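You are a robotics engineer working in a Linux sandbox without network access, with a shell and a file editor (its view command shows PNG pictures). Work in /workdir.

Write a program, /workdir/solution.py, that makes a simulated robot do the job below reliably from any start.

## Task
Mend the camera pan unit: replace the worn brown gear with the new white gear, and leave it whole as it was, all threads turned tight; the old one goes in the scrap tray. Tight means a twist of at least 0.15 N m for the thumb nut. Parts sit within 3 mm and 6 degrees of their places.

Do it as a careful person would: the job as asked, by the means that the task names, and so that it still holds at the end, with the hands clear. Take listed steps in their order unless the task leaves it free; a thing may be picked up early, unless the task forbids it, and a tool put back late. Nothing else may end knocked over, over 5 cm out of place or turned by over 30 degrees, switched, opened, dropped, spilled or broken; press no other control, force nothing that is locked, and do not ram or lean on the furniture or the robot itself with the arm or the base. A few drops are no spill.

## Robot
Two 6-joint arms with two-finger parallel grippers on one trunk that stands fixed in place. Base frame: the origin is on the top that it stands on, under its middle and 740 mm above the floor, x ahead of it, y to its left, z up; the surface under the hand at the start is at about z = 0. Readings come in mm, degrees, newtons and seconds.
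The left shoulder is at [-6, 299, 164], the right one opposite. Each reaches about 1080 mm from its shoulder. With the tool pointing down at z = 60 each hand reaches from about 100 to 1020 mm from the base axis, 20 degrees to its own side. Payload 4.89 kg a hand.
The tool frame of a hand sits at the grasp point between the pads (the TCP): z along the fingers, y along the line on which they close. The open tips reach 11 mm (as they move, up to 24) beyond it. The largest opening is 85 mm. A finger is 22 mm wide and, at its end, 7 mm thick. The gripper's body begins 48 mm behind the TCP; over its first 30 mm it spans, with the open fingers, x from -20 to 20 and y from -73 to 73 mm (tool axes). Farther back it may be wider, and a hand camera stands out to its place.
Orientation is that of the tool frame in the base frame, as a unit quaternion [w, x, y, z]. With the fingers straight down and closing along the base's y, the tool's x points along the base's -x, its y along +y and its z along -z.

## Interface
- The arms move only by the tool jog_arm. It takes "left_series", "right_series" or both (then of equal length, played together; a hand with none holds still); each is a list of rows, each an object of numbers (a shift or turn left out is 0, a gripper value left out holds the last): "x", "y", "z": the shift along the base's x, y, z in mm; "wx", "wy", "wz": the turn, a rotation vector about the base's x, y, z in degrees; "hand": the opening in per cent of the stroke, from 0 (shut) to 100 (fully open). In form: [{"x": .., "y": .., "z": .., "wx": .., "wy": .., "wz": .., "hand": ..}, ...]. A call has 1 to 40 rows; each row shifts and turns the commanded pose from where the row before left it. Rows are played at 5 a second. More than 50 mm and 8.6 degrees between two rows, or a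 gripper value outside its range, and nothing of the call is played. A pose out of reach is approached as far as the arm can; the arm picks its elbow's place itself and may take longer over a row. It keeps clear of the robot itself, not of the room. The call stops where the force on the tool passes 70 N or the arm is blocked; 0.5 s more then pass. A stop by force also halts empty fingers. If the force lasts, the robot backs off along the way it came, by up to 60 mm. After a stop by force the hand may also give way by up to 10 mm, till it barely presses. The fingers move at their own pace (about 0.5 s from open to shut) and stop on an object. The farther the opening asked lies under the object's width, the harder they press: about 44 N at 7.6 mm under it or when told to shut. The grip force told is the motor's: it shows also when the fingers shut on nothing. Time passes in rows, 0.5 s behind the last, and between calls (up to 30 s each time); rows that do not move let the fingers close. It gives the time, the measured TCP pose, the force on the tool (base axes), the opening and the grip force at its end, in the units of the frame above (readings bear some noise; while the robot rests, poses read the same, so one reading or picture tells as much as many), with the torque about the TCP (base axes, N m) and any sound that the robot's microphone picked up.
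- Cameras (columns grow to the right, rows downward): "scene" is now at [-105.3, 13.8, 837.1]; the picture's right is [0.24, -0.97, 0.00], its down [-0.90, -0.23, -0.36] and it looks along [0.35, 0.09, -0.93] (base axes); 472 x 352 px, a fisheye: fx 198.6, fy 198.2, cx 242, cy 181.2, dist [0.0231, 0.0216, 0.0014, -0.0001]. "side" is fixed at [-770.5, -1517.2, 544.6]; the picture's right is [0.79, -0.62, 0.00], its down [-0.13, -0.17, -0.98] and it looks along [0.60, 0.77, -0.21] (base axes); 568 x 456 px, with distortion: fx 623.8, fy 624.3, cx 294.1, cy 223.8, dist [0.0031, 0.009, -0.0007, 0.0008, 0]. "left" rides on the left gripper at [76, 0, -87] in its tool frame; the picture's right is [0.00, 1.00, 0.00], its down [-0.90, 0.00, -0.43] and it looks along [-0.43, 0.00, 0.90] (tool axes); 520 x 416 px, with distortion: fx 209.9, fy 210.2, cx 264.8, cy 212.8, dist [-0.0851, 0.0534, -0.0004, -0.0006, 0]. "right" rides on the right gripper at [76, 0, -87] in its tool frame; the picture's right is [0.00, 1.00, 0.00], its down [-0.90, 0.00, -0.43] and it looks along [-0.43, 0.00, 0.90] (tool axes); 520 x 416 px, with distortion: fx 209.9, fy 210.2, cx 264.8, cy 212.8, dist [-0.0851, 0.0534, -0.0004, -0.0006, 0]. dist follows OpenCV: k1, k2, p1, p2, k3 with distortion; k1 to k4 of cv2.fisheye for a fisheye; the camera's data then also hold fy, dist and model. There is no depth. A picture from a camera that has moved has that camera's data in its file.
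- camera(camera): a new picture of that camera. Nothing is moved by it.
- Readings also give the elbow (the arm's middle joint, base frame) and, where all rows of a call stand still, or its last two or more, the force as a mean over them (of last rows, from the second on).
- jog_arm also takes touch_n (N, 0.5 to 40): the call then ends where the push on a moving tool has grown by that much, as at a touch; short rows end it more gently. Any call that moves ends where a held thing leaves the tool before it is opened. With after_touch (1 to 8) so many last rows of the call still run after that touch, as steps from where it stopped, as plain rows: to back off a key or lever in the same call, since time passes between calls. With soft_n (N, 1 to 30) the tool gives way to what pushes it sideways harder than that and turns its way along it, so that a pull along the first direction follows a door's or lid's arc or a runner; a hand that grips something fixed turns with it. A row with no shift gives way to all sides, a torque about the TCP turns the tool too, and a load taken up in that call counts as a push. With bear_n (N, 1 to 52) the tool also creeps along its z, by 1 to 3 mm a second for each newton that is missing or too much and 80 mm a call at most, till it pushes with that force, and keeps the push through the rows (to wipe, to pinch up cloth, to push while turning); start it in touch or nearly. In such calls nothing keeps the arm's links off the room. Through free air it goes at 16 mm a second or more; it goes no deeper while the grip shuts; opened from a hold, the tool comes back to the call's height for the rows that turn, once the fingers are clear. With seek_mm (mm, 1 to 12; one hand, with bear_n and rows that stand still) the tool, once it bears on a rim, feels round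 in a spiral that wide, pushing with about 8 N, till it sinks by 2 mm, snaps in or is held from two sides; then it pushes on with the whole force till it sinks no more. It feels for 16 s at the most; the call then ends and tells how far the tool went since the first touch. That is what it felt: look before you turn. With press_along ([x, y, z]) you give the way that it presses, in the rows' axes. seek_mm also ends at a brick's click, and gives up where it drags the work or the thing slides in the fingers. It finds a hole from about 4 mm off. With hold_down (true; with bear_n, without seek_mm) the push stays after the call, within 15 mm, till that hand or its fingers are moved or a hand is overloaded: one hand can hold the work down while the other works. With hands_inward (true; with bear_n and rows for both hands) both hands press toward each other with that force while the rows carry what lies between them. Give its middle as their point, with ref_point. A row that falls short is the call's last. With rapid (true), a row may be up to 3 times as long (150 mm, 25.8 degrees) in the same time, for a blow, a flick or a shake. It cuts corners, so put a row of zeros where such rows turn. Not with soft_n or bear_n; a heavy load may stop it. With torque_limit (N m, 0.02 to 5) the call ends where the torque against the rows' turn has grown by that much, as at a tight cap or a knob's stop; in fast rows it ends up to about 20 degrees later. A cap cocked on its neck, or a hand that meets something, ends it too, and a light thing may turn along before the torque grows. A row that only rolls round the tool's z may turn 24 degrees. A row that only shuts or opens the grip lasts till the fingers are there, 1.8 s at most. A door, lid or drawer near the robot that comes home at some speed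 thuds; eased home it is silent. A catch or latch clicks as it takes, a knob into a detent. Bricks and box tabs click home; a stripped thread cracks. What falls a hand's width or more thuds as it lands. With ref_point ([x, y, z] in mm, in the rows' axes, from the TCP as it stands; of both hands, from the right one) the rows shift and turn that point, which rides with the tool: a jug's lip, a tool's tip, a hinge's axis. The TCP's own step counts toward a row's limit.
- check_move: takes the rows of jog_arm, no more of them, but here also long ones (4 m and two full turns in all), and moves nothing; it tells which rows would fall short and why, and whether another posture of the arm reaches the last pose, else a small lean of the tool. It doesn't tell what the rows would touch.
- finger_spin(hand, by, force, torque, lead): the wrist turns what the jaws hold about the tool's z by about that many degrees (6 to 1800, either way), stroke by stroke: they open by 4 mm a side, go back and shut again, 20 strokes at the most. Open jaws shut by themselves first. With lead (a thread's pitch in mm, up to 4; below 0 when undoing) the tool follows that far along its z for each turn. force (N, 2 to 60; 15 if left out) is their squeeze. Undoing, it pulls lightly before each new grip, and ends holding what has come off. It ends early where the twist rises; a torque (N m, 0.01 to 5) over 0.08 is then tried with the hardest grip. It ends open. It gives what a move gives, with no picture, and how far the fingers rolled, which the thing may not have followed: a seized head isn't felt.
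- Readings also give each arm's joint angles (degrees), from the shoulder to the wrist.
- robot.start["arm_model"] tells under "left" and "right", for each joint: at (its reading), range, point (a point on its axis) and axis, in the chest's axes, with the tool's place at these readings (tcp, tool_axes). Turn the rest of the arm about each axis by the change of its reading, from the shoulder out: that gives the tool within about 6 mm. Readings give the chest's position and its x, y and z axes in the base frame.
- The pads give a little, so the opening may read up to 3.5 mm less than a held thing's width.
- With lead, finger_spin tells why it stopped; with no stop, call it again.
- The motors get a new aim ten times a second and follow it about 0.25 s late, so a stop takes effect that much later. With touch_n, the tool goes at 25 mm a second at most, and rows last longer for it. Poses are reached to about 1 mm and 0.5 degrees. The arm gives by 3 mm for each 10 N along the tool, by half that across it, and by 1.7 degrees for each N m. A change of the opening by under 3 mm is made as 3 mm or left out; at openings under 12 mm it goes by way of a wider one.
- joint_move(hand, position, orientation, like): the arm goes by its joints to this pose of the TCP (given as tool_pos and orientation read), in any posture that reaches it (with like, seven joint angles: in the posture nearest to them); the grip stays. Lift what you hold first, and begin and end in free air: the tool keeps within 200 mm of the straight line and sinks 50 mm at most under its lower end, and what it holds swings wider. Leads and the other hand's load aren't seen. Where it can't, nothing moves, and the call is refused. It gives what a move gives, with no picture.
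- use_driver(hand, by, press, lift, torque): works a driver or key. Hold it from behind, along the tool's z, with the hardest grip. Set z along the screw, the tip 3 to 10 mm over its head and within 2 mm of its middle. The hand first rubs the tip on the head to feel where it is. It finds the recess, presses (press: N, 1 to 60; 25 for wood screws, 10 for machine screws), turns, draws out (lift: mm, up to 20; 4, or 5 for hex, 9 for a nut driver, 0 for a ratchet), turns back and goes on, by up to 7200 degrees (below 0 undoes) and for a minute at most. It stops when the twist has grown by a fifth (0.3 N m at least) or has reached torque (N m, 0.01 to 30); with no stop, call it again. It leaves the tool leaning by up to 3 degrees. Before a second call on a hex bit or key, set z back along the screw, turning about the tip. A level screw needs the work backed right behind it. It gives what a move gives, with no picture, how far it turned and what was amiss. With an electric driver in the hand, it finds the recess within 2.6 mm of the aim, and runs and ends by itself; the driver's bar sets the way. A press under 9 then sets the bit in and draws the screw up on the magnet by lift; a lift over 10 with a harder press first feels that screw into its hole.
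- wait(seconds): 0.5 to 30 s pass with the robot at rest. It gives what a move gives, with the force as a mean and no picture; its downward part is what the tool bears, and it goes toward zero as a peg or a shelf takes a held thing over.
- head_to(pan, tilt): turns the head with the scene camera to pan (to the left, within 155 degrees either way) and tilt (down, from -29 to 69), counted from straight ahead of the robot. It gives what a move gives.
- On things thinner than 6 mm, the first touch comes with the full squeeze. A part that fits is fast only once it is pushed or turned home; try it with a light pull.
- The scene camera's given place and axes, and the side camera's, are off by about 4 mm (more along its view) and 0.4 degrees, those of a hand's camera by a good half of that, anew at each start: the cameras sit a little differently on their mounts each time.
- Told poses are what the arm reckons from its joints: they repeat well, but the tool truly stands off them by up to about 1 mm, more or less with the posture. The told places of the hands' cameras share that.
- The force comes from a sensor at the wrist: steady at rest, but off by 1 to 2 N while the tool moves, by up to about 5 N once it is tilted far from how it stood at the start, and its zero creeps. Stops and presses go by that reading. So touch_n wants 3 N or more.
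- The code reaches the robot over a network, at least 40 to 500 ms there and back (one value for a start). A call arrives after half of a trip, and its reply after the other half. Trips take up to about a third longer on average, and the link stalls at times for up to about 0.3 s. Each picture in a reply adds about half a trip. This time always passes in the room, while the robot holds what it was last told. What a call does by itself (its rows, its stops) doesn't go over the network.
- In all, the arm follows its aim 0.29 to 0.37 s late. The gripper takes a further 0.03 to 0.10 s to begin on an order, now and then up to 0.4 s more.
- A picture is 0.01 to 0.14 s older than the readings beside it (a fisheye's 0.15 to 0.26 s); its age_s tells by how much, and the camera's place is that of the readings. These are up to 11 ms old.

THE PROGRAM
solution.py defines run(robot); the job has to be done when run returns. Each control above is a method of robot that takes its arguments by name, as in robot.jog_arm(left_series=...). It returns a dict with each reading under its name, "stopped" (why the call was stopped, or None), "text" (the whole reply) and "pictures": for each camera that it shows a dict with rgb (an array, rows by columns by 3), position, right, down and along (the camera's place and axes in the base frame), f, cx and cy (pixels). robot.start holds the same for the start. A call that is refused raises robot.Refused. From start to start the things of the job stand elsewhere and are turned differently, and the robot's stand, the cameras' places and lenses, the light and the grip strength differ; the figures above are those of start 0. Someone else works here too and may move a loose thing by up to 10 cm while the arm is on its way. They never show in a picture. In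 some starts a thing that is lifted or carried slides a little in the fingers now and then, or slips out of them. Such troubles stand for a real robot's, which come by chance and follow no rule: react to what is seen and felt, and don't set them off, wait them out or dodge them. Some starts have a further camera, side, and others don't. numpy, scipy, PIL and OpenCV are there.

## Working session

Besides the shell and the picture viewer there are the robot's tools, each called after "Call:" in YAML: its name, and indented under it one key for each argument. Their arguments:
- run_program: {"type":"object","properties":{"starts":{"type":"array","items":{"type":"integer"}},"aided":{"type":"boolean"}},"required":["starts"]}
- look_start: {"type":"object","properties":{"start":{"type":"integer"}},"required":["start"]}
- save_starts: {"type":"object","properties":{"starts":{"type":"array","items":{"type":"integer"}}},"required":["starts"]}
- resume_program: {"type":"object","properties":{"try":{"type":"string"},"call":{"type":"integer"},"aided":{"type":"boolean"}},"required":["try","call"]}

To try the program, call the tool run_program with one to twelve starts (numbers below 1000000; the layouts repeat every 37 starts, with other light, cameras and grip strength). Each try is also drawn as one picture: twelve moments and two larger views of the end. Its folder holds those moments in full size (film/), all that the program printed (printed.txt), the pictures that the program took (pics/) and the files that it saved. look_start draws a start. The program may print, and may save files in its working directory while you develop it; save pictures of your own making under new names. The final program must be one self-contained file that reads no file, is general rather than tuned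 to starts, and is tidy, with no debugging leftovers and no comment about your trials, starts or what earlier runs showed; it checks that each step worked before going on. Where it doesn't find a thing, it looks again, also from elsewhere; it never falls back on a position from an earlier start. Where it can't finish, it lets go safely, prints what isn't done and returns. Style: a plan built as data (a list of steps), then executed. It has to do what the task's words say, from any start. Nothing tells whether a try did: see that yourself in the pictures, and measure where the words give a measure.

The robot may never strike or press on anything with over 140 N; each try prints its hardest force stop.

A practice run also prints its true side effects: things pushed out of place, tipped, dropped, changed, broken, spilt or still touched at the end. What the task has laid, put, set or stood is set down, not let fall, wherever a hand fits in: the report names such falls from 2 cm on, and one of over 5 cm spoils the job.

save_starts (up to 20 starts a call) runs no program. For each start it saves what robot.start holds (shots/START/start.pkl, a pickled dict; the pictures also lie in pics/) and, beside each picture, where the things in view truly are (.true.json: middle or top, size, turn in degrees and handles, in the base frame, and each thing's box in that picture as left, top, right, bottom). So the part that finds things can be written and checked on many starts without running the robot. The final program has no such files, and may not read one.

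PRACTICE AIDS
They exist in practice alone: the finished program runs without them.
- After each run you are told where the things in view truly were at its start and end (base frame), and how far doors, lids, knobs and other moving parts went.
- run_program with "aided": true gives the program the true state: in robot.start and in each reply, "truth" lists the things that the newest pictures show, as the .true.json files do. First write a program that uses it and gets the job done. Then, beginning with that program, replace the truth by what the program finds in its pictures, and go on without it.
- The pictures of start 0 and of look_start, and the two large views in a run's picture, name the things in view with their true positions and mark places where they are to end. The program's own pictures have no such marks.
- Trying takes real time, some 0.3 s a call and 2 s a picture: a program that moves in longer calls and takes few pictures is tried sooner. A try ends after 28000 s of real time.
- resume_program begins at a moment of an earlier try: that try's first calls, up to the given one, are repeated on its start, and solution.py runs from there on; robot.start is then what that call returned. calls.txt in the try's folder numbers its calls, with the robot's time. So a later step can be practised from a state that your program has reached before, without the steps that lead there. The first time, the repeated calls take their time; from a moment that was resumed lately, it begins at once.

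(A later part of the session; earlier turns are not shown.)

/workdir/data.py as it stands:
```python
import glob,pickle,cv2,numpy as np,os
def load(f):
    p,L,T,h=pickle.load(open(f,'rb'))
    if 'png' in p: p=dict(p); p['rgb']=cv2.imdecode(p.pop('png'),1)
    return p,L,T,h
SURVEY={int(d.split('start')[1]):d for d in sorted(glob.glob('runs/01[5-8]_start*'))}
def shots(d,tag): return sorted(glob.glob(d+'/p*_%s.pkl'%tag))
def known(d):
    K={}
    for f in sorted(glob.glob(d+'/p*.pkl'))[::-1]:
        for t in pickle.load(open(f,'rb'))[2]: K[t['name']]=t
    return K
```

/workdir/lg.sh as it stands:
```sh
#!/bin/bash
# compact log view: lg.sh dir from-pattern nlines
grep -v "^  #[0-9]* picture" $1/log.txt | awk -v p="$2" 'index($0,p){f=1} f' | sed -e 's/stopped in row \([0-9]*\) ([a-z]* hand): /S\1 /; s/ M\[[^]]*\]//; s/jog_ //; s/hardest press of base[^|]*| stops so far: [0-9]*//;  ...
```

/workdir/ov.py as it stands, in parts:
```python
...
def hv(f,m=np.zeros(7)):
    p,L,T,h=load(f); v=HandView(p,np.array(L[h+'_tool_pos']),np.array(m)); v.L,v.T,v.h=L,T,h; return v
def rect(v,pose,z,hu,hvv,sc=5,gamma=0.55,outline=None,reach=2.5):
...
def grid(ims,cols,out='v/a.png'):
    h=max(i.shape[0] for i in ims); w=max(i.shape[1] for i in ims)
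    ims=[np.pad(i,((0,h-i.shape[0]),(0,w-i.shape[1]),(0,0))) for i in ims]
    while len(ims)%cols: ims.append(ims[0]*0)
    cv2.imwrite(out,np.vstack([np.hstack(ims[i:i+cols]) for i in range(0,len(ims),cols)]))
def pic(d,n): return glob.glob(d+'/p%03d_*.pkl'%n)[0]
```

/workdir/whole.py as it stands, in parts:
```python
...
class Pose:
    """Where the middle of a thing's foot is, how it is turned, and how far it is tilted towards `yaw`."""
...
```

Call:
run_program:
  starts: [222,224,225,226,227,228,229,230,231,232,233,234]
  aided: true

```text
start 222: the program ran to its end; ended at 1470 s after 429 calls; force stops 0; side effects: none; picture: runs/038_start222/film.png
truly, at the start (base frame, mm): pan unit housing middle [167.0, -79.0, 48.0], turned -59.0 degrees; white gear middle [189.0, 235.0, 15.0], turned -129.0 degrees; blue gear middle [168.0, -81.0, 65.0], turned -59.0 degrees; brass output gear middle [184.0, -108.0, 87.0], turned -59.0 degrees; bearing plate middle [167.0, -79.0, 81.0], turned -59.0 degrees; thumb nut middle [128.0, -12.0, 92.0], turned -59.0 degrees; thumb nut middle [207.0, -146.0, 92.0], turned -59.0 degrees; study camera middle [179.0, -111.0, 123.0], turned -59.0 degrees; worn brown gear middle [153.0, -56.0, 57.0], turned -59.0 degrees; pan scrap top [349.0, -318.0, 4.0], turned -90.0 degrees; pan unit leaflet middle [482.0, -2.0, 133.0], turned -93.0 degrees; scrap tray middle [349.0, -318.0, 9.0], turned -90.0 degrees
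truly, at the end (base frame, mm): pan unit housing middle [164.0, -82.0, 48.0], turned -60.0 degrees; white gear middle [150.0, -58.0, 57.0], turned 121.0 degrees; blue gear middle [165.0, -83.0, 65.0], turned -60.0 degrees; brass output gear middle [181.0, -110.0, 87.0], turned -60.0 degrees; bearing plate middle [164.0, -82.0, 80.0], turned -60.0 degrees; thumb nut middle [125.0, -14.0, 92.0], turned -76.0 degrees; thumb nut middle [203.0, -149.0, 92.0], turned -102.0 degrees; study camera middle [176.0, -113.0, 123.0], turned -60.0 degrees; worn brown gear middle [351.0, -317.0, 15.0], turned -120.0 degrees; pan scrap top [349.0, -318.0, 4.0], turned -90.0 degrees
The worn gear is in the scrap tray, and the unit is whole again with the new gear in it.

start 224: the program ran to its end; ended at 1526 s after 481 calls; force stops 0; side effects: none; picture: runs/038_start224/film.png
truly, at the start (base frame, mm): pan unit housing middle [146.0, -116.0, 48.0], turned -104.0 degrees; white gear middle [133.0, 127.0, 15.0], turned -92.0 degrees; blue gear middle [145.0, -118.0, 65.0], turned -104.0 degrees; brass output gear middle [138.0, -148.0, 87.0], turned -104.0 degrees; bearing plate middle [146.0, -116.0, 81.0], turned -104.0 degrees; thumb nut middle [164.0, -40.0, 92.0], turned -104.0 degrees; thumb nut middle [127.0, -192.0, 92.0], turned -104.0 degrees; study camera middle [132.0, -146.0, 123.0], turned -104.0 degrees; worn brown gear middle [152.0, -90.0, 57.0], turned -104.0 degrees; pan scrap top [286.0, -430.0, 4.0], turned -75.0 degrees; pan unit leaflet middle [405.0, -35.0, 133.0], turned -93.0 degrees; scrap tray middle [286.0, -430.0, 9.0], turned -75.0 degrees
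truly, at the end (base frame, mm): pan unit housing middle [144.0, -115.0, 48.0], turned -103.0 degrees; white gear middle [150.0, -88.0, 57.0], turned 75.0 degrees; blue gear middle [144.0, -116.0, 65.0], turned -121.0 degrees; brass output gear middle [137.0, -147.0, 87.0], turned -104.0 degrees; bearing plate middle [144.0, -115.0, 81.0], turned -103.0 degrees; thumb nut middle [162.0, -39.0, 92.0], turned -111.0 degrees; thumb nut middle [126.0, -191.0, 92.0], turned -49.0 degrees; study camera middle [131.0, -146.0, 123.0], turned -104.0 degrees; worn brown gear middle [255.0, -435.0, 15.0], turned -150.0 degrees; pan scrap top [286.0, -430.0, 4.0], turned -75.0 degrees
put on the blue gear: the fingers did not close on the blue gear
The worn gear is in the scrap tray, and the unit is whole again with the new gear in it.

start 225: the program ran to its end; ended at 1401 s after 434 calls; force stops 0; side effects: none; picture: runs/038_start225/film.png
truly, at the start (base frame, mm): pan unit housing middle [192.0, -149.0, 48.0], turned -34.0 degrees; white gear middle [174.0, 156.0, 15.0], turned -105.0 degrees; blue gear middle [194.0, -150.0, 65.0], turned -34.0 degrees; brass output gear middle [219.0, -167.0, 87.0], turned -34.0 degrees; bearing plate middle [192.0, -149.0, 81.0], turned -34.0 degrees; thumb nut middle [256.0, -193.0, 92.0], turned -34.0 degrees; study camera middle [216.0, -172.0, 123.0], turned -34.0 degrees; worn brown gear middle [170.0, -133.0, 57.0], turned -34.0 degrees; pan scrap top [227.0, -394.0, 4.0], turned -121.0 degrees; pan unit leaflet middle [487.0, -35.0, 133.0], turned -84.0 degrees; scrap tray middle [227.0, -394.0, 9.0], turned -121.0 degrees
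truly, at the end (base frame, mm): pan unit housing middle [192.0, -147.0, 48.0], turned -34.0 degrees; white gear middle [170.0, -132.0, 57.0], turned 150.0 degrees; blue gear middle [194.0, -148.0, 65.0], turned -34.0 degrees; brass output gear middle [220.0, -166.0, 87.0], turned -35.0 degrees; bearing plate middle [193.0, -147.0, 80.0], turned -34.0 degrees; thumb nut middle [128.0, -103.0, 92.0], turned -54.0 degrees; thumb nut middle [257.0, -191.0, 92.0], turned 91.0 degrees; study camera middle [217.0, -171.0, 123.0], turned -34.0 degrees; worn brown gear middle [228.0, -393.0, 15.0], turned -127.0 degrees; pan scrap top [227.0, -394.0, 4.0], turned -121.0 degrees
The worn gear is in the scrap tray, and the unit is whole again with the new gear in it.

start 226: the program ran to its end; ended at 1485 s after 547 calls; force stops 0; side effects: none; picture: runs/038_start226/film.png
truly, at the start (base frame, mm): pan unit housing middle [234.0, 0.0, 48.0], turned -87.0 degrees; white gear middle [223.0, 213.0, 15.0], turned -84.0 degrees; blue gear middle [234.0, -2.0, 65.0], turned -87.0 degrees; brass output gear middle [236.0, -33.0, 87.0], turned -87.0 degrees; bearing plate middle [234.0, 0.0, 81.0], turned -87.0 degrees; thumb nut middle [229.0, 78.0, 92.0], turned -87.0 degrees; thumb nut middle [238.0, -78.0, 92.0], turned -87.0 degrees; study camera middle [230.0, -34.0, 123.0], turned -87.0 degrees; worn brown gear middle [232.0, 27.0, 57.0], turned -87.0 degrees; pan scrap top [149.0, -265.0, 4.0], turned -83.0 degrees; pan unit leaflet middle [520.0, 38.0, 133.0], turned -87.0 degrees; spares tray middle [223.0, 213.0, 9.0], turned -84.0 degrees
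truly, at the end (base frame, mm): pan unit housing middle [230.0, 1.0, 48.0], turned -88.0 degrees; white gear middle [229.0, 27.0, 57.0], turned 85.0 degrees; bearing plate middle [229.0, 0.0, 81.0], turned -88.0 degrees; thumb nut middle [226.0, 79.0, 92.0], turned -12.0 degrees; thumb nut middle [233.0, -77.0, 92.0], turned 165.0 degrees; study camera middle [225.0, -32.0, 123.0], turned -88.0 degrees; worn brown gear middle [150.0, -265.0, 15.0], turned -120.0 degrees; pan scrap top [149.0, -265.0, 4.0], turned -83.0 degrees
take off the thumb nut at the output end: the thumb nut at the output end slipped out of the fingers
take off the thumb nut at the output end: the fingers did not close on the thumb nut at the output end
The worn gear is in the scrap tray, and the unit is whole again with the new gear in it.

start 227: the program ran to its end; ended at 1376 s after 432 calls; force stops 0; side effects: none; picture: runs/038_start227/film.png
truly, at the start (base frame, mm): pan unit housing middle [176.0, -38.0, 48.0], turned -24.0 degrees; white gear middle [116.0, 250.0, 15.0], turned -93.0 degrees; blue gear middle [178.0, -38.0, 65.0], turned -24.0 degrees; brass output gear middle [206.0, -51.0, 87.0], turned -24.0 degrees; bearing plate middle [176.0, -38.0, 81.0], turned -24.0 degrees; thumb nut middle [105.0, -5.0, 92.0], turned -24.0 degrees; thumb nut middle [247.0, -70.0, 92.0], turned -24.0 degrees; study camera middle [204.0, -57.0, 123.0], turned -24.0 degrees; worn brown gear middle [151.0, -26.0, 57.0], turned -24.0 degrees; pan scrap top [253.0, -361.0, 4.0], turned -86.0 degrees; pan unit leaflet middle [496.0, -48.0, 133.0], turned -90.0 degrees; scrap tray middle [253.0, -361.0, 9.0], turned -86.0 degrees
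truly, at the end (base frame, mm): pan unit housing middle [176.0, -35.0, 48.0], turned -24.0 degrees; white gear middle [152.0, -25.0, 57.0], turned 164.0 degrees; blue gear middle [178.0, -37.0, 65.0], turned -24.0 degrees; brass output gear middle [207.0, -49.0, 87.0], turned -24.0 degrees; bearing plate middle [177.0, -36.0, 80.0], turned -24.0 degrees; thumb nut middle [105.0, -3.0, 92.0], turned 23.0 degrees; thumb nut middle [247.0, -67.0, 92.0], turned -5.0 degrees; study camera middle [204.0, -54.0, 123.0], turned -24.0 degrees; worn brown gear middle [255.0, -361.0, 15.0], turned -30.0 degrees; pan scrap top [253.0, -361.0, 4.0], turned -86.0 degrees
The worn gear is in the scrap tray, and the unit is whole again with the new gear in it.

start 228: the program ran to its end; ended at 1357 s after 428 calls; force stops 0; side effects: none; picture: runs/038_start228/film.png
truly, at the start (base frame, mm): pan unit housing middle [216.0, 53.0, 48.0], turned -130.0 degrees; white gear middle [172.0, 253.0, 15.0], turned -104.0 degrees; blue gear middle [215.0, 51.0, 65.0], turned -130.0 degrees; brass output gear middle [195.0, 28.0, 87.0], turned -130.0 degrees; bearing plate middle [216.0, 53.0, 81.0], turned -130.0 degrees; thumb nut middle [266.0, 112.0, 92.0], turned -130.0 degrees; thumb nut middle [166.0, -7.0, 92.0], turned -130.0 degrees; study camera middle [190.0, 31.0, 123.0], turned -130.0 degrees; worn brown gear middle [233.0, 73.0, 57.0], turned -130.0 degrees; pan scrap top [162.0, -242.0, 4.0], turned -101.0 degrees; pan unit leaflet middle [463.0, -84.0, 133.0], turned -95.0 degrees; spares tray middle [172.0, 253.0, 9.0], turned -104.0 degrees
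truly, at the end (base frame, mm): pan unit housing middle [215.0, 51.0, 48.0], turned -130.0 degrees; white gear middle [232.0, 71.0, 57.0], turned 26.0 degrees; blue gear middle [214.0, 49.0, 65.0], turned -130.0 degrees; brass output gear middle [194.0, 26.0, 87.0], turned -130.0 degrees; orange spacer middle [233.0, 71.0, 72.0], turned -130.0 degrees; bearing plate middle [215.0, 52.0, 81.0], turned -130.0 degrees; thumb nut middle [265.0, 111.0, 92.0], turned -95.0 degrees; thumb nut middle [165.0, -9.0, 92.0], turned -77.0 degrees; study camera middle [189.0, 30.0, 123.0], turned -130.0 degrees; worn brown gear middle [162.0, -240.0, 15.0], turned -150.0 degrees; pan scrap top [162.0, -242.0, 4.0], turned -101.0 degrees
The worn gear is in the scrap tray, and the unit is whole again with the new gear in it.

start 229: the program ran to its end; ended at 1509 s after 443 calls; force stops 0; side effects: none; picture: runs/038_start229/film.png
truly, at the start (base frame, mm): pan unit housing middle [206.0, 24.0, 48.0], turned -27.0 degrees; white gear middle [107.0, 270.0, 15.0], turned -88.0 degrees; blue gear middle [208.0, 23.0, 65.0], turned -27.0 degrees; brass output gear middle [235.0, 9.0, 87.0], turned -27.0 degrees; bearing plate middle [206.0, 24.0, 81.0], turned -27.0 degrees; thumb nut middle [137.0, 60.0, 92.0], turned -27.0 degrees; thumb nut middle [275.0, -12.0, 92.0], turned -27.0 degrees; study camera middle [233.0, 4.0, 123.0], turned -27.0 degrees; worn brown gear middle [182.0, 36.0, 57.0], turned -27.0 degrees; pan scrap top [196.0, -387.0, 4.0], turned -100.0 degrees; pan unit leaflet middle [457.0, 14.0, 133.0], turned -94.0 degrees; scrap tray middle [196.0, -387.0, 9.0], turned -100.0 degrees
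truly, at the end (base frame, mm): pan unit housing middle [203.0, 20.0, 48.0], turned -27.0 degrees; white gear middle [179.0, 32.0, 57.0], turned 156.0 degrees; blue gear middle [206.0, 19.0, 65.0], turned -26.0 degrees; brass output gear middle [233.0, 6.0, 87.0], turned -26.0 degrees; bearing plate middle [204.0, 20.0, 80.0], turned -27.0 degrees; thumb nut middle [134.0, 55.0, 92.0], turned 22.0 degrees; thumb nut middle [273.0, -15.0, 92.0], turned 67.0 degrees; study camera middle [230.0, 0.0, 123.0], turned -27.0 degrees; worn brown gear middle [213.0, -370.0, 15.0], turned 180.0 degrees; pan scrap top [196.0, -387.0, 4.0], turned -100.0 degrees
The worn gear is in the scrap tray, and the unit is whole again with the new gear in it.

start 230: the program ran to its end; ended at 1487 s after 491 calls; force stops 0; side effects: none; picture: runs/038_start230/film.png
truly, at the start (base frame, mm): pan unit housing middle [248.0, -165.0, 48.0], turned -110.0 degrees; white gear middle [181.0, 234.0, 15.0], turned -102.0 degrees; blue gear middle [247.0, -166.0, 65.0], turned -110.0 degrees; brass output gear middle [237.0, -196.0, 87.0], turned -110.0 degrees; bearing plate middle [248.0, -165.0, 81.0], turned -110.0 degrees; thumb nut middle [274.0, -91.0, 92.0], turned -110.0 degrees; thumb nut middle [222.0, -238.0, 92.0], turned -110.0 degrees; study camera middle [231.0, -194.0, 123.0], turned -110.0 degrees; worn brown gear middle [257.0, -139.0, 57.0], turned -110.0 degrees; pan scrap top [253.0, -381.0, 4.0], turned -120.0 degrees; pan unit leaflet middle [499.0, -156.0, 133.0], turned -97.0 degrees; scrap tray middle [253.0, -381.0, 9.0], turned -120.0 degrees
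truly, at the end (base frame, mm): pan unit housing middle [245.0, -163.0, 48.0], turned -109.0 degrees; white gear middle [254.0, -137.0, 57.0], turned 69.0 degrees; blue gear middle [244.0, -165.0, 65.0], turned -109.0 degrees; brass output gear middle [235.0, -195.0, 87.0], turned -108.0 degrees; bearing plate middle [245.0, -163.0, 81.0], turned -108.0 degrees; thumb nut middle [271.0, -89.0, 92.0], turned 175.0 degrees; thumb nut middle [220.0, -237.0, 92.0], turned -8.0 degrees; study camera middle [229.0, -193.0, 123.0], turned -109.0 degrees; worn brown gear middle [253.0, -379.0, 15.0], turned -120.0 degrees; pan scrap top [253.0, -381.0, 4.0], turned -120.0 degrees
put on the thumb nut at the output end: the fingers did not close on the thumb nut at the output end
The worn gear is in the scrap tray, and the unit is whole again with the new gear in it.

start 231: the program ran to its end; ended at 1285 s after 442 calls; force stops 1, the hardest at 70 N; side effects: none; picture: runs/038_start231/film.png
truly, at the start (base frame, mm): pan unit housing middle [168.0, 31.0, 48.0], turned -112.0 degrees; white gear middle [248.0, 320.0, 15.0], turned -65.0 degrees; blue gear middle [167.0, 29.0, 65.0], turned -112.0 degrees; brass output gear middle [156.0, 0.0, 87.0], turned -112.0 degrees; bearing plate middle [168.0, 31.0, 81.0], turned -112.0 degrees; thumb nut middle [197.0, 103.0, 92.0], turned -112.0 degrees; thumb nut middle [139.0, -42.0, 92.0], turned -112.0 degrees; study camera middle [150.0, 2.0, 123.0], turned -112.0 degrees; worn brown gear middle [178.0, 56.0, 57.0], turned -112.0 degrees; pan scrap top [163.0, -269.0, 4.0], turned -73.0 degrees; pan unit leaflet middle [500.0, -108.0, 133.0], turned -84.0 degrees; spares tray middle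 [248.0, 320.0, 9.0], turned -65.0 degrees
truly, at the end (base frame, mm): pan unit housing middle [167.0, 30.0, 48.0], turned -112.0 degrees; white gear middle [178.0, 55.0, 57.0], turned 82.0 degrees; blue gear middle [167.0, 28.0, 65.0], turned -113.0 degrees; brass output gear middle [155.0, -1.0, 87.0], turned -113.0 degrees; bearing plate middle [167.0, 30.0, 81.0], turned -112.0 degrees; thumb nut middle [197.0, 102.0, 92.0], turned -129.0 degrees; thumb nut middle [138.0, -43.0, 92.0], turned 179.0 degrees; study camera middle [149.0, 2.0, 123.0], turned -112.0 degrees; worn brown gear middle [166.0, -268.0, 15.0], turned -120.0 degrees; pan scrap top [163.0, -269.0, 4.0], turned -73.0 degrees
The worn gear is in the scrap tray, and the unit is whole again with the new gear in it.

start 232: the program ran to its end; ended at 1546 s after 437 calls; force stops 0; side effects: none; picture: runs/038_start232/film.png
truly, at the start (base frame, mm): pan unit housing middle [199.0, 105.0, 48.0], turned -62.0 degrees; white gear middle [190.0, 360.0, 15.0], turned -90.0 degrees; blue gear middle [200.0, 104.0, 65.0], turned -62.0 degrees; brass output gear middle [215.0, 76.0, 87.0], turned -62.0 degrees; orange spacer middle [187.0, 129.0, 72.0], turned -62.0 degrees; bearing plate middle [199.0, 105.0, 81.0], turned -62.0 degrees; thumb nut middle [163.0, 174.0, 92.0], turned -62.0 degrees; thumb nut middle [236.0, 37.0, 92.0], turned -62.0 degrees; study camera middle [210.0, 74.0, 123.0], turned -62.0 degrees; worn brown gear middle [187.0, 129.0, 57.0], turned -62.0 degrees; pan scrap top [108.0, -289.0, 4.0], turned -89.0 degrees; pan unit leaflet middle [423.0, 69.0, 133.0], turned -93.0 degrees; spares tray middle [190.0, 360.0, 9.0], turned -90.0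 degrees
truly, at the end (base frame, mm): pan unit housing middle [198.0, 104.0, 48.0], turned -62.0 degrees; white gear middle [186.0, 128.0, 57.0], turned 119.0 degrees; blue gear middle [199.0, 102.0, 65.0], turned -62.0 degrees; brass output gear middle [213.0, 75.0, 87.0], turned -62.0 degrees; orange spacer middle [185.0, 128.0, 72.0], turned -62.0 degrees; bearing plate middle [198.0, 104.0, 80.0], turned -62.0 degrees; thumb nut middle [162.0, 173.0, 92.0], turned -81.0 degrees; study camera middle [208.0, 72.0, 123.0], turned -62.0 degrees; worn brown gear middle [113.0, -268.0, 15.0], turned -90.0 degrees; pan scrap top [108.0, -289.0, 4.0], turned -89.0 degrees
The worn gear is in the scrap tray, and the unit is whole again with the new gear in it.

start 233: the program ran to its end; ended at 2006 s after 706 calls; force stops 0; side effects: none; picture: runs/038_start233/film.png
truly, at the start (base frame, mm): pan unit housing middle [242.0, 72.0, 48.0], turned -109.0 degrees; white gear middle [287.0, 286.0, 15.0], turned -68.0 degrees; blue gear middle [242.0, 70.0, 65.0], turned -109.0 degrees; brass output gear middle [232.0, 41.0, 87.0], turned -109.0 degrees; bearing plate middle [242.0, 72.0, 81.0], turned -109.0 degrees; thumb nut middle [268.0, 146.0, 92.0], turned -109.0 degrees; thumb nut middle [217.0, -2.0, 92.0], turned -109.0 degrees; study camera middle [226.0, 43.0, 123.0], turned -109.0 degrees; worn brown gear middle [251.0, 98.0, 57.0], turned -109.0 degrees; pan scrap top [253.0, -167.0, 4.0], turned -166.0 degrees; pan unit leaflet middle [474.0, -72.0, 133.0], turned -86.0 degrees; spares tray middle [287.0, 286.0, 9.0], turned -68.0 degrees; scrap tray middle [253.0, -167.0, 9.0], turned -166.0 degrees
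truly, at the end (base frame, mm): pan unit housing middle [242.0, 71.0, 48.0], turned -109.0 degrees; white gear middle [250.0, 97.0, 57.0], turned 73.0 degrees; blue gear middle [241.0, 70.0, 65.0], turned -109.0 degrees; brass output gear middle [231.0, 40.0, 87.0], turned -109.0 degrees; bearing plate middle [242.0, 71.0, 80.0], turned -109.0 degrees; thumb nut middle [267.0, 145.0, 92.0], turned -130.0 degrees; thumb nut middle [216.0, -2.0, 92.0], turned -122.0 degrees; study camera middle [225.0, 42.0, 123.0], turned -109.0 degrees; worn brown gear middle [252.0, -167.0, 15.0], turned -150.0 degrees; pan scrap top [253.0, -167.0, 4.0], turned -166.0 degrees
take off the bearing plate: the bearing plate slipped out of the fingers
put on the thumb nut at the motor end: the thumb nut at the motor end slipped out of the fingers
put on the thumb nut at the motor end: the thumb nut at the motor end slipped out of the fingers
put on the thumb nut at the motor end: the thumb nut at the motor end slipped out of the fingers
put on the thumb nut at the motor end: the fingers did not close on the thumb nut at the motor end
put on the thumb nut at the motor end: the fingers did not close on the thumb nut at the motor end
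The worn gear is in the scrap tray, and the unit is whole again with the new gear in it.

start 234: the program ran to its end; ended at 1315 s after 411 calls; force stops 0; side effects: none; picture: runs/038_start234/film.png
truly, at the start (base frame, mm): pan unit housing middle [211.0, -89.0, 48.0], turned -113.0 degrees; white gear middle [305.0, 303.0, 15.0], turned -61.0 degrees; blue gear middle [210.0, -91.0, 65.0], turned -113.0 degrees; brass output gear middle [198.0, -119.0, 87.0], turned -113.0 degrees; bearing plate middle [211.0, -89.0, 81.0], turned -113.0 degrees; thumb nut middle [241.0, -17.0, 92.0], turned -113.0 degrees; thumb nut middle [180.0, -161.0, 92.0], turned -113.0 degrees; study camera middle [192.0, -117.0, 123.0], turned -113.0 degrees; worn brown gear middle [221.0, -64.0, 57.0], turned -113.0 degrees; pan scrap top [216.0, -365.0, 4.0], turned -129.0 degrees; pan unit leaflet middle [513.0, 44.0, 133.0], turned -91.0 degrees; scrap tray middle [216.0, -365.0, 9.0], turned -129.0 degrees
truly, at the end (base frame, mm): pan unit housing middle [208.0, -87.0, 48.0], turned -113.0 degrees; white gear middle [219.0, -62.0, 57.0], turned 66.0 degrees; blue gear middle [208.0, -89.0, 65.0], turned -112.0 degrees; brass output gear middle [196.0, -118.0, 87.0], turned -113.0 degrees; bearing plate middle [208.0, -87.0, 81.0], turned -113.0 degrees; thumb nut middle [239.0, -15.0, 92.0], turned -156.0 degrees; thumb nut middle [178.0, -159.0, 92.0], turned -37.0 degrees; study camera middle [190.0, -115.0, 123.0], turned -113.0 degrees; worn brown gear middle [214.0, -365.0, 15.0], turned -120.0 degrees; pan scrap top [216.0, -365.0, 4.0], turned -129.0 degrees
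The worn gear is in the scrap tray, and the unit is whole again with the new gear in it.
```

```bash
cd /workdir && grep -n "hardest\|force on the tool passe\|backs off\|backed" runs/038_start231/log.txt | cut -c1-330 | head -5; n=$(grep -n "stops so far: 1" runs/038_start231/log.txt | head -1 | cut -d: -f1); echo $n; sed -n "$((n-14)),$((n+6))p" runs/038_start231/log.txt | cut -c1-300
```

```text
170:  #131 534s jog_ r [120.7, -119.5, 45.3] yaw 59.9 F[0.0, -0.2, -0.4] M[0.02, 0.0, -0.01] w14.0 {'touch_n': 3.5} stops so far: 1, the hardest at 70 N | stopped in row 15 (right hand): the force on the tool passed its limit at 70 N (the readings are from after the stop)
171:  #132 535s jog_ r [120.6, -119.5, 45.1] yaw 59.9 F[-0.1, -0.1, 0.8] M[0.01, -0.02, -0.01] w29.9  stops so far: 1, the hardest at 70 N
172:  #133 537s jog_ r [120.0, -120.1, 184.6] yaw 59.9 F[-0.7, -0.5, -0.2] M[0.06, -0.1, -0.01] w29.9  stops so far: 1, the hardest at 70 N
175:  #135 540s jog_ r [238.9, 2.9, 174.7] yaw -21.9 F[-0.1, 0.2, 1.1] M[-0.03, -0.03, -0.01] w29.9  stops so far: 1, the hardest at 70 N
181:  #138 544s jog_ r [166.8, 28.8, 186.3] yaw 68.2 F[0.4, 0.0, 0.4] M[0.01, 0.04, -0.01] w29.9  stops so far: 1, the hardest at 70 N
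170
     outline (168.54 30.72 yaw -111.87 z 0.0) share 1.00
   > find pan unit (168.54 30.72 yaw -111.87 z 0.0)
     T pan unit housing [168.0, 30.0, 48.0] -112.0 0 [0.0, 96.0]
  #121 518s jog_ r [155.9, 0.9, 185.9] yaw 67.8 F[-0.4, -0.2, 0.0] M[0.04, -0.08, 0.0] w30.7  
  #122 522s jog_ r [155.5, 0.5, 108.3] yaw 68.2 F[0.1, -0.8, 0.9] M[0.11, 0.0, 0.0] w30.7 {'touch_n': 5.0} 
  #123 523s jog_ r [155.4, 0.8, 107.2] yaw 68.2 F[-0.1, -0.9, 1.1] M[0.11, -0.02, 0.0] w30.7 {'touch_n': 5.0} 
   > straddle brass output gear (180.0, 45.0, 0.0, True, 0.0)
  #124 524s jog_ r [156.7, -0.2, 107.5] yaw 68.2 F[-0.8, 0.3, 0.7] M[-0.03, -0.11, -0.01] w14.0  
  #125 526s jog_ r [156.2, 0.4, 131.7] yaw 68.2 F[0.0, -0.7, -1.9] M[0.1, 0.01, -0.01] w14.0  
  #126 527s jog_ r [156.1, -0.1, 185.6] yaw 68.2 F[0.2, -0.3, -1.1] M[0.04, 0.03, -0.02] w14.0  
== park 
  #128 528s jog_ r [138.2, -43.5, 185.1] yaw 67.2 F[-0.1, 0.4, -0.9] M[-0.04, -0.01, -0.01] w14.0  
  #129 529s jog_ r [119.5, -120.1, 184.3] yaw 59.7 F[0.1, 0.6, -1.1] M[-0.09, 0.01, -0.01] w14.0  
  #130 530s jog_ r [119.9, -120.5, 82.9] yaw 59.9 F[-0.5, -0.6, -0.8] M[0.09, -0.08, 0.0] w14.0  
  #131 534s jog_ r [120.7, -119.5, 45.3] yaw 59.9 F[0.0, -0.2, -0.4] M[0.02, 0.0, -0.01] w14.0 {'touch_n': 3.5} stops so far: 1, the hardest at 70 N | stopped in row 15 (right hand): the force on the tool passed its limit at 70 N (the readings are from after the stop)
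  #132 535s jog_ r [120.6, -119.5, 45.1] yaw 59.9 F[-0.1, -0.1, 0.8] M[0.01, -0.02, -0.01] w29.9  stops so far: 1, the hardest at 70 N
  #133 537s jog_ r [120.0, -120.1, 184.6] yaw 59.9 F[-0.7, -0.5, -0.2] M[0.06, -0.1, -0.01] w29.9  stops so far: 1, the hardest at 70 N
== take_off blue gear
== take blue gear
  #135 540s jog_ r [238.9, 2.9, 174.7] yaw -21.9 F[-0.1, 0.2, 1.1] M[-0.03, -0.03, -0.01] w29.9  stops so far: 1, the hardest at 70 N
  #136 picture right find-pan unit
```

```bash
cd /workdir && ./lg.sh runs/038_start233 "== put_on thumb nut at the motor" 420 165 | grep -v "match\|outline\|share\|pan unit\|\] w[0-9.]*  $" | head -100
```

```text
== put_on thumb nut at the motor end
== take thumb nut at the motor end
   > find thumb nut at the motor end (72.88 153.22 yaw -30.10 z 0.0)
     T thumb nut [72.0, 153.0, 9.0] -29.0 0 [0.0, 18.0]
     T thumb nut [128.0, 248.0, 9.0] -63.0 0 [0.0, 18.0]
  #328 954s r [72.9, 153.9, 27.3] yaw 139.8 F[0.7, -0.4, 0.2] w34.0 {'touch_n': 5.0} 
   > straddle thumb nut at the motor end (170.0, 27.6, 0.0, True, 0.0)
  #330 957s r [72.9, 153.5, 162.5] yaw 139.8 F[0.2, -0.5, -0.9] w0.0  S6 the held thing left the tool
  !! take thumb nut at the motor end Trouble('the thumb nut at the motor end slipped out of the fingers')
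  !! put_on thumb nut at the motor end Trouble('the thumb nut at the motor end slipped out of the fingers')
== recover 
== put_on thumb nut at the motor end
== take thumb nut at the motor end
     body thumb nut at the motor end near (78.40 142.50 yaw 0.00 z 0.0) -> (69.72 136.36 yaw 31.58 z 13.1 tilt 97) [77.3, 141.0, 12.0] unit (241.99 71.28 yaw -108.75
   > find thumb nut at the motor end (69.72 136.36 yaw 31.58 z 13.1 tilt 97)
     T thumb nut [77.0, 142.0, 11.0] -55.0 90 [-2.0, 24.0]
     T thumb nut [128.0, 248.0, 9.0] -63.0 0 [0.0, 18.0]
  #353 1004s r [80.4, 144.1, 26.4] yaw -160.4 F[0.8, -0.5, -0.1] w38.0 {'touch_n': 5.0} 
  #354 1006s r [80.2, 142.9, 26.5] yaw -160.4 F[0.9, -0.6, 0.2] w38.0 {'touch_n': 5.0} 
   > straddle thumb nut at the motor end (168.0, 25.5, 68.0, True, 0.0)
  #356 1009s r [80.0, 142.8, 185.6] yaw -160.4 F[0.4, -0.4, -0.6] w0.0  heard: thud | S6 the held thing left the tool
  !! take thumb nut at the motor end Trouble('the thumb nut at the motor end slipped out of the fingers')
  !! put_on thumb nut at the motor end Trouble('the thumb nut at the motor end slipped out of the fingers')
== recover 
== put_on thumb nut at the motor end
== take thumb nut at the motor end
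     body thumb nut at the motor end near (94.67 128.13 yaw 0.00 z 0.0) -> (94.64 128.79 yaw 0.00 z 18.0 tilt 180) [94.6, 128.8, 9.0] unit (241.87 71.21 yaw -108.68 
   > find thumb nut at the motor end (94.64 128.79 yaw 0.00 z 18.0 tilt 180)
     T thumb nut [94.0, 129.0, 9.0] 84.0 180 [0.0, 18.0]
     T thumb nut [128.0, 248.0, 9.0] -63.0 0 [0.0, 18.0]
  #380 1055s r [94.2, 129.3, 26.9] yaw 159.7 F[0.4, -0.3, 0.2] w38.0 {'touch_n': 5.0} 
  #381 1057s r [93.8, 129.1, 25.9] yaw 160.2 F[0.2, -0.5, 0.1] w38.0 {'touch_n': 5.0} 
   > straddle thumb nut at the motor end (160.0, 25.5, 68.0, np.True_, 0.0)
  #389 1077s r [319.8, -380.3, 19.3] yaw -19.8 F[2.1, -1.8, -0.6] w21.2 {'touch_n': 3.5} S13 TOUCH
     body thumb nut at the motor end near (317.97 -380.30 yaw 0.00 z 0.0) -> (309.22 -387.20 yaw 36.18 z 11.7 tilt 92) [316.5, -381.9, 11.3] unit (241.87 71.21 yaw -
   > find thumb nut at the motor end (309.22 -387.20 yaw 36.18 z 11.7 tilt 92)
     T thumb nut [315.0, -380.0, 10.0] -119.0 57 [-7.0, 27.0]
     T thumb nut [128.0, 248.0, 9.0] -63.0 0 [0.0, 18.0]
  #411 1126s r [320.8, -379.3, 26.7] yaw -155.9 F[0.7, -0.9, -0.1] w38.4 {'touch_n': 5.0} 
  #412 1127s r [319.9, -379.1, 26.0] yaw -155.9 F[0.6, -0.5, -0.4] w38.4 {'touch_n': 5.0} 
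   > straddle thumb nut at the motor end (168.0, 25.5, 68.0, True, 0.0)
  #416 1135s r [319.8, -379.5, 185.0] yaw -72.0 F[0.6, -0.6, -0.5] w0.0  heard: thud | S12 the held thing left the tool
  !! take thumb nut at the motor end Trouble('the thumb nut at the motor end slipped out of the fingers')
  !! put_on thumb nut at the motor end Trouble('the thumb nut at the motor end slipped out of the fingers')
== recover 
== put_on thumb nut at the motor end
== take thumb nut at the motor end
     body thumb nut at the motor end near (306.97 -392.33 yaw 0.00 z 0.0) -> (310.49 -391.84 yaw 0.00 z 18.0 tilt 180) [310.5, -391.8, 9.0] unit (241.66 71.34 yaw -1
   > find thumb nut at the motor end (310.49 -391.84 yaw 0.00 z 18.0 tilt 180)
     T thumb nut [311.0, -391.0, 10.0] 51.0 57 [-7.0, 27.0]
     T thumb nut [128.0, 248.0, 9.0] -63.0 0 [0.0, 18.0]
  #438 1180s r [310.9, -392.5, 27.5] yaw -0.0 F[0.5, -0.6, -0.2] w38.0 {'touch_n': 5.0} 
  #439 1181s r [310.9, -391.9, 25.6] yaw -0.0 F[0.6, -0.9, -0.3] w38.0 {'touch_n': 5.0} 
   > straddle thumb nut at the motor end (0.0, 25.5, 68.0, np.True_, 0.0)
  #446 1195s r [320.0, -380.2, 20.3] yaw -30.0 F[1.9, -2.9, -0.3] w21.6 {'touch_n': 3.5} S12 TOUCH
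     body thumb nut at the motor end near (323.67 -380.20 yaw 0.00 z 0.0) -> (324.55 -379.46 yaw 0.00 z 18.0 tilt 180) [324.5, -379.5, 9.0] unit (241.66 71.34 yaw -1
   > find thumb nut at the motor end (324.55 -379.46 yaw 0.00 z 18.0 tilt 180)
     T thumb nut [324.0, -379.0, 9.0] 117.0 180 [0.0, 18.0]
     T thumb nut [128.0, 248.0, 9.0] -63.0 0 [0.0, 18.0]
  #467 1238s r [325.5, -379.3, 26.4] yaw -0.1 F[1.0, -0.3, -0.5] w38.4 {'touch_n': 5.0} 
  #468 1239s r [324.4, -379.3, 26.2] yaw -0.1 F[0.9, -0.3, -0.6] w38.4 {'touch_n': 5.0} 
   > straddle thumb nut at the motor end (0.0, 25.5, 68.0, np.True_, 0.0)
  #475 1253s r [319.9, -380.0, 19.7] yaw -30.1 F[2.4, -2.3, 0.1] w22.1 {'touch_n': 3.5} S13 TOUCH
     body thumb nut at the motor end near (321.73 -372.67 yaw 0.00 z 0.0) -> (312.17 -376.70 yaw 27.91 z 11.0 tilt 90) [320.1, -372.5, 11.0] unit (241.66 71.34 yaw -
   > find thumb nut at the motor end (312.17 -376.70 yaw 27.91 z 11.0 tilt 90)
     T thumb nut [319.0, -370.0, 10.0] 61.0 61 [-6.0, 26.0]
     T thumb nut [128.0, 248.0, 9.0] -63.0 0 [0.0, 18.0]
  #496 1301s r [324.6, -370.2, 26.5] yaw -164.3 F[0.5, -0.2, -0.4] w37.5 {'touch_n': 5.0} 
  #497 1302s r [323.7, -370.2, 25.6] yaw -164.3 F[0.1, -0.3, -0.3] w37.5 {'touch_n': 5.0} 
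   > straddle thumb nut at the motor end (168.0, 25.5, 68.0, True, 0.0)
  !! take thumb nut at the motor end Trouble('the fingers did not close on the thumb nut at the motor end')
  !! put_on thumb nut at the motor end Trouble('the fingers did not close on the thumb nut at the motor end')
== recover 
== put_on thumb nut at the motor end
== take thumb nut at the motor end
     body thumb nut at the motor end near (321.33 -376.70 yaw 0.00 z 0.0) -> (312.52 -379.53 yaw 26.85 z 10.7 tilt 88) [320.5, -375.5, 11.1] unit (241.91 71.18 yaw -
   > find thumb nut at the motor end (312.52 -379.53 yaw 26.85 z 10.7 tilt 88)
     T thumb nut [320.0, -373.0, 10.0] 61.0 61 [-6.0, 26.0]
     T thumb nut [128.0, 248.0, 9.0] -63.0 0 [0.0, 18.0]
  #521 1352s r [323.4, -373.3, 27.1] yaw -165.2 F[0.7, -0.2, -0.4] w39.1 {'touch_n': 5.0} 
  #522 1354s r [323.4, -373.4, 26.0] yaw -165.2 F[0.7, 0.0, -0.3] w39.1 {'touch_n': 5.0} 
   > straddle thumb nut at the motor end (168.0, 25.5, 68.0, True, 0.0)
  !! take thumb nut at the motor end Trouble('the fingers did not close on the thumb nut at the motor end')
  !! put_on thumb nut at the motor end Trouble('the fingers did not close on the thumb nut at the motor end')
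== recover 
== put_on thumb nut at the motor end
== take thumb nut at the motor end
     body thumb nut at the motor end near (323.52 -379.53 yaw 0.00 z 0.0) -> (321.91 -376.88 yaw 0.00 z 18.0 tilt 180) [321.9, -376.9, 9.0] unit (242.05 71.02 yaw -1
   > find thumb nut at the motor end (321.91 -376.88 yaw 0.00 z 18.0 tilt 180)
     T thumb nut [322.0, -376.0, 10.0] 61.0 57 [-7.0, 27.0]
     T thumb nut [128.0, 248.0, 9.0] -63.0 0 [0.0, 18.0]
  #546 1404s r [321.5, -376.8, 26.8] yaw -0.1 F[0.9, 0.1, -0.5] w39.1 {'touch_n': 5.0} 
  #547 1406s r [321.4, -376.5, 25.9] yaw -0.1 F[0.9, -0.4, -0.7] w39.1 {'touch_n': 5.0} 
   > straddle thumb nut at the motor end (0.0, 25.5, 68.0, np.True_, 0.0)
  #554 1420s r [320.1, -379.5, 19.1] yaw -29.4 F[2.4, -1.8, -0.6] w24.4 {'touch_n': 3.5} S14 TOUCH
     body thumb nut at the motor end near (321.93 -374.00 yaw 0.00 z 0.0) -> (315.30 -382.15 yaw 42.80 z 12.3 tilt 94) [321.9, -376.0, 11.6] unit (242.05 71.02 yaw -
   > find thumb nut at the motor end (315.30 -382.15 yaw 42.80 z 12.3 tilt 94)
     T thumb nut [322.0, -375.0, 11.0] 132.0 90 [-3.0, 25.0]
     T thumb nut [128.0, 248.0, 9.0] -63.0 0 [0.0, 18.0]
  #575 1467s r [325.6, -374.1, 27.0] yaw -149.0 F[0.9, 0.0, -0.4] w37.5 {'touch_n': 5.0} 
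```

```bash
cd /workdir && cat t43.py; cat ov.py | head -40; ls runs/038_start233/p*thumb*motor* | tr '\n' ' ' | sed 's/runs.038_start233.//g; s/_find-thumb-nut-at-the-motor-end.pkl//g'
```

```text
from t41 import *
from multiprocessing import Pool
import whole
de=whole.differential_evolution
def one(d):
    out=''
    seen=set()
    for part,near,U,vs,T in cases(d):
        if T is None or (part is MOTOR_NUT and near.z) or T['centre'][2]>60: continue
        key=(part.name,tuple(T['centre']))
        if key in seen: continue
        seen.add(key)
        if T['foot_top_z'][0]==4: near=replace(near,z=4.)
        b=Bench(); b.poses[UNIT]=U; b.seated=set(); F=[]
        whole.differential_evolution=lambda *a,**k:(F.append(de(*a,**k)),F[-1])[1]
        pose=fit_body(vs,part,near,lambda p:b.vacant(p,part,near.z))
        best=min(f.fun for f in F)
        out+='%s %-12s true tilt %3d -> %s err %s  up %.3f down %.3f side %.3f\n'%(d[5:],part.name[:12],T['tilt'],pose and (round(pose.tilt),round(pose.yaw)),pose and (pose.place([0,0,part.height/2])-T['centre']).round(0),F[0].fun/best,F[1].fun/best,min(f.fun for f in F[2:])/best)
    return out
if __name__=='__main__':
    with Pool(2) as p:
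        for o in p.imap(one,sys.argv[1:]): print(o,end='')
from whole import *
import whole
from data import *
np.set_printoptions(precision=2,suppress=True,linewidth=200,floatmode='fixed')
def hv(f,m=np.zeros(7)):
    p,L,T,h=load(f); v=HandView(p,np.array(L[h+'_tool_pos']),np.array(m)); v.L,v.T,v.h=L,T,h; return v
def rect(v,pose,z,hu,hvv,sc=5,gamma=0.55,outline=None,reach=2.5):
    U,V=np.meshgrid(np.arange(-hu,hu,1/sc),np.arange(hvv,-hvv,-1/sc))
    im=np.nan_to_num(v.sample(pose.place(np.stack([U,V,0*U+z],-1))))
    im=(255*(im/255)**gamma).astype(np.uint8)[...,::-1].copy()
    if outline is not None:
        for p in outline.outline: cv2.circle(im,(int((p[0]+hu)*sc),int((hvv-p[1])*sc)),1,(0,255,255),-1)
        pieces,rays=find_edges(v,outline,pose,reach)
        for p in pose.local(v.on_plane(rays,pieces[:,2]+pose.z)): cv2.circle(im,(int((p[0]+hu)*sc),int((hvv-p[1])*sc)),1,(0,0,255),-1)
    return im
def grid(ims,cols,out='v/a.png'):
    h=max(i.shape[0] for i in ims); w=max(i.shape[1] for i in ims)
    ims=[np.pad(i,((0,h-i.shape[0]),(0,w-i.shape[1]),(0,0))) for i in ims]
    while len(ims)%cols: ims.append(ims[0]*0)
    cv2.imwrite(out,np.vstack([np.hstack(ims[i:i+cols]) for i in range(0,len(ims),cols)]))
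def pic(d,n): return glob.glob(d+'/p%03d_*.pkl'%n)[0]
p324 p339 p344 p349 p364 p369 p375 p396 p401 p407 p424 p429 p434 p453 p458 p463 p482 p487 p492 p507 p512 p517 p532 p537 p542 p561 p566 p571 p590 p595 p600 p605 
```

```bash
cd /workdir && cat t41.py | head -30; python3 - <<'E'
from ov import *
d='runs/038_start233'
ims=[]
for tri in [(396,401,407),(424,429,434),(482,487,492),(532,537,542),(453,458,463),(561,566,571)]:
    for n in tri:
        v=hv(pic(d,n)); t=[t for t in v.T if 'thumb' in t['name'] and t['centre'][1]<-300][0]
        ims.append(rect(v,Pose(*t['centre'][:2]),9,24,24,sc=4))
        print(n,t['centre'],t['yaw'],t['tilt'],(v.position-t['centre']).round())
grid(ims,6)
E
```

```text
from ov import *
import re,sys
def cases(d):
    """(part, near, result, files, truth) for each body fit in a run"""
    L=open(d+'/log.txt').read().split('\n'); pics=[]; mounts={}; out=[]
    for l in L:
        m=re.match(r"\s+#(\d+) picture (left|right)",l)
        if m: pics.append(int(m[1]))
        m=re.search(r"calibrate\s+\('(\w+)', (\[[^]]*\])",l)
        if m: mounts[m[1]]=np.array(eval(m[2]))
        m=re.match(r"\s+body (.*) near \((\S+) (\S+) yaw \S+ z (\S+)\) -> .* unit \((\S+) (\S+) yaw (\S+)",l)
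        if m:
            part=[p for p in (MOTOR_NUT,OUTPUT_NUT,SPACER,NEW_GEAR,BLUE_GEAR,BRASS_GEAR,WORN_GEAR) if p.name==m[1]][0]
            near=Pose(float(m[2]),float(m[3]),0,float(m[4])); U=Pose(*map(float,m.groups()[4:]))
            vs=[hv(pic(d,n),mounts[load(pic(d,n))[3]]) for n in pics[-3:]]
            nm=part.name.replace('new ','').split(' at ')[0]
            T=[t for v in vs for t in v.T if nm in t['name'] and np.linalg.norm(t['centre'][:2]-near.xy)<25]
            out.append((part,near,U,vs,T[-1] if T else None))
    return out
def tile(v,part,near,pose,half=28,sc=3):
    z=near.z+part.height/2; P=Pose(near.x,near.y)
    a=rect(v,P,z,half,half,sc)
    U,V=np.meshgrid(np.arange(-half,half,1/sc),np.arange(half,-half,-1/sc))
    m=np.nan_to_num(v.sample(P.place(np.stack([U,V,0*U+z],-1)),sum(v.colours[c] for c in part.colours.split())))>.5
    cv2.drawContours(a,cv2.findContours(m.astype(np.uint8),cv2.RETR_LIST,cv2.CHAIN_APPROX_NONE)[0],-1,(255,0,255),1)
    if pose:
        for rim in pose.place(part.rims):
            q=P.local(v.on_plane(v.rays(rim),z)); q=np.int32(np.c_[(q[:,0]+half)*sc,(half-q[:,1])*sc])
            cv2.polylines(a,[cv2.convexHull(q)],True,(0,255,255),1)
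    return a
396 [315.0, -380.0, 10.0] -119.0 57 [  4.00  -0.00 212.00]
401 [315.0, -380.0, 10.0] -119.0 57 [ 81.00 -46.00 213.00]
407 [315.0, -380.0, 10.0] -119.0 57 [-37.00  70.00 212.00]
424 [311.0, -391.0, 10.0] 51.0 57 [  8.00  11.00 213.00]
429 [311.0, -391.0, 10.0] 51.0 57 [-43.00  67.00 213.00]
434 [311.0, -391.0, 10.0] 51.0 57 [ 77.00  -2.00 212.00]
482 [319.0, -370.0, 10.0] 61.0 61 [  1.00 -10.00 212.00]
487 [319.0, -370.0, 10.0] 61.0 61 [ 83.00 -49.00 212.00]
492 [319.0, -370.0, 10.0] 61.0 61 [-36.00  67.00 212.00]
532 [322.0, -376.0, 10.0] 61.0 57 [-10.00  -3.00 213.00]
537 [322.0, -376.0, 10.0] 61.0 57 [-39.00  65.00 212.00]
542 [322.0, -376.0, 10.0] 61.0 57 [ 81.00  -4.00 212.00]
453 [324.0, -379.0, 9.0] 117.0 180 [ -4.00  -1.00 213.00]
458 [324.0, -379.0, 9.0] 117.0 180 [ 39.00 -70.00 213.00]
463 [324.0, -379.0, 9.0] 117.0 180 [-40.00  69.00 213.00]
561 [322.0, -375.0, 11.0] 132.0 90 [ -2.00  -3.00 212.00]
566 [322.0, -375.0, 11.0] 132.0 90 [ 79.00 -46.00 211.00]
571 [322.0, -375.0, 11.0] 132.0 90 [-40.00  71.00 211.00]
```

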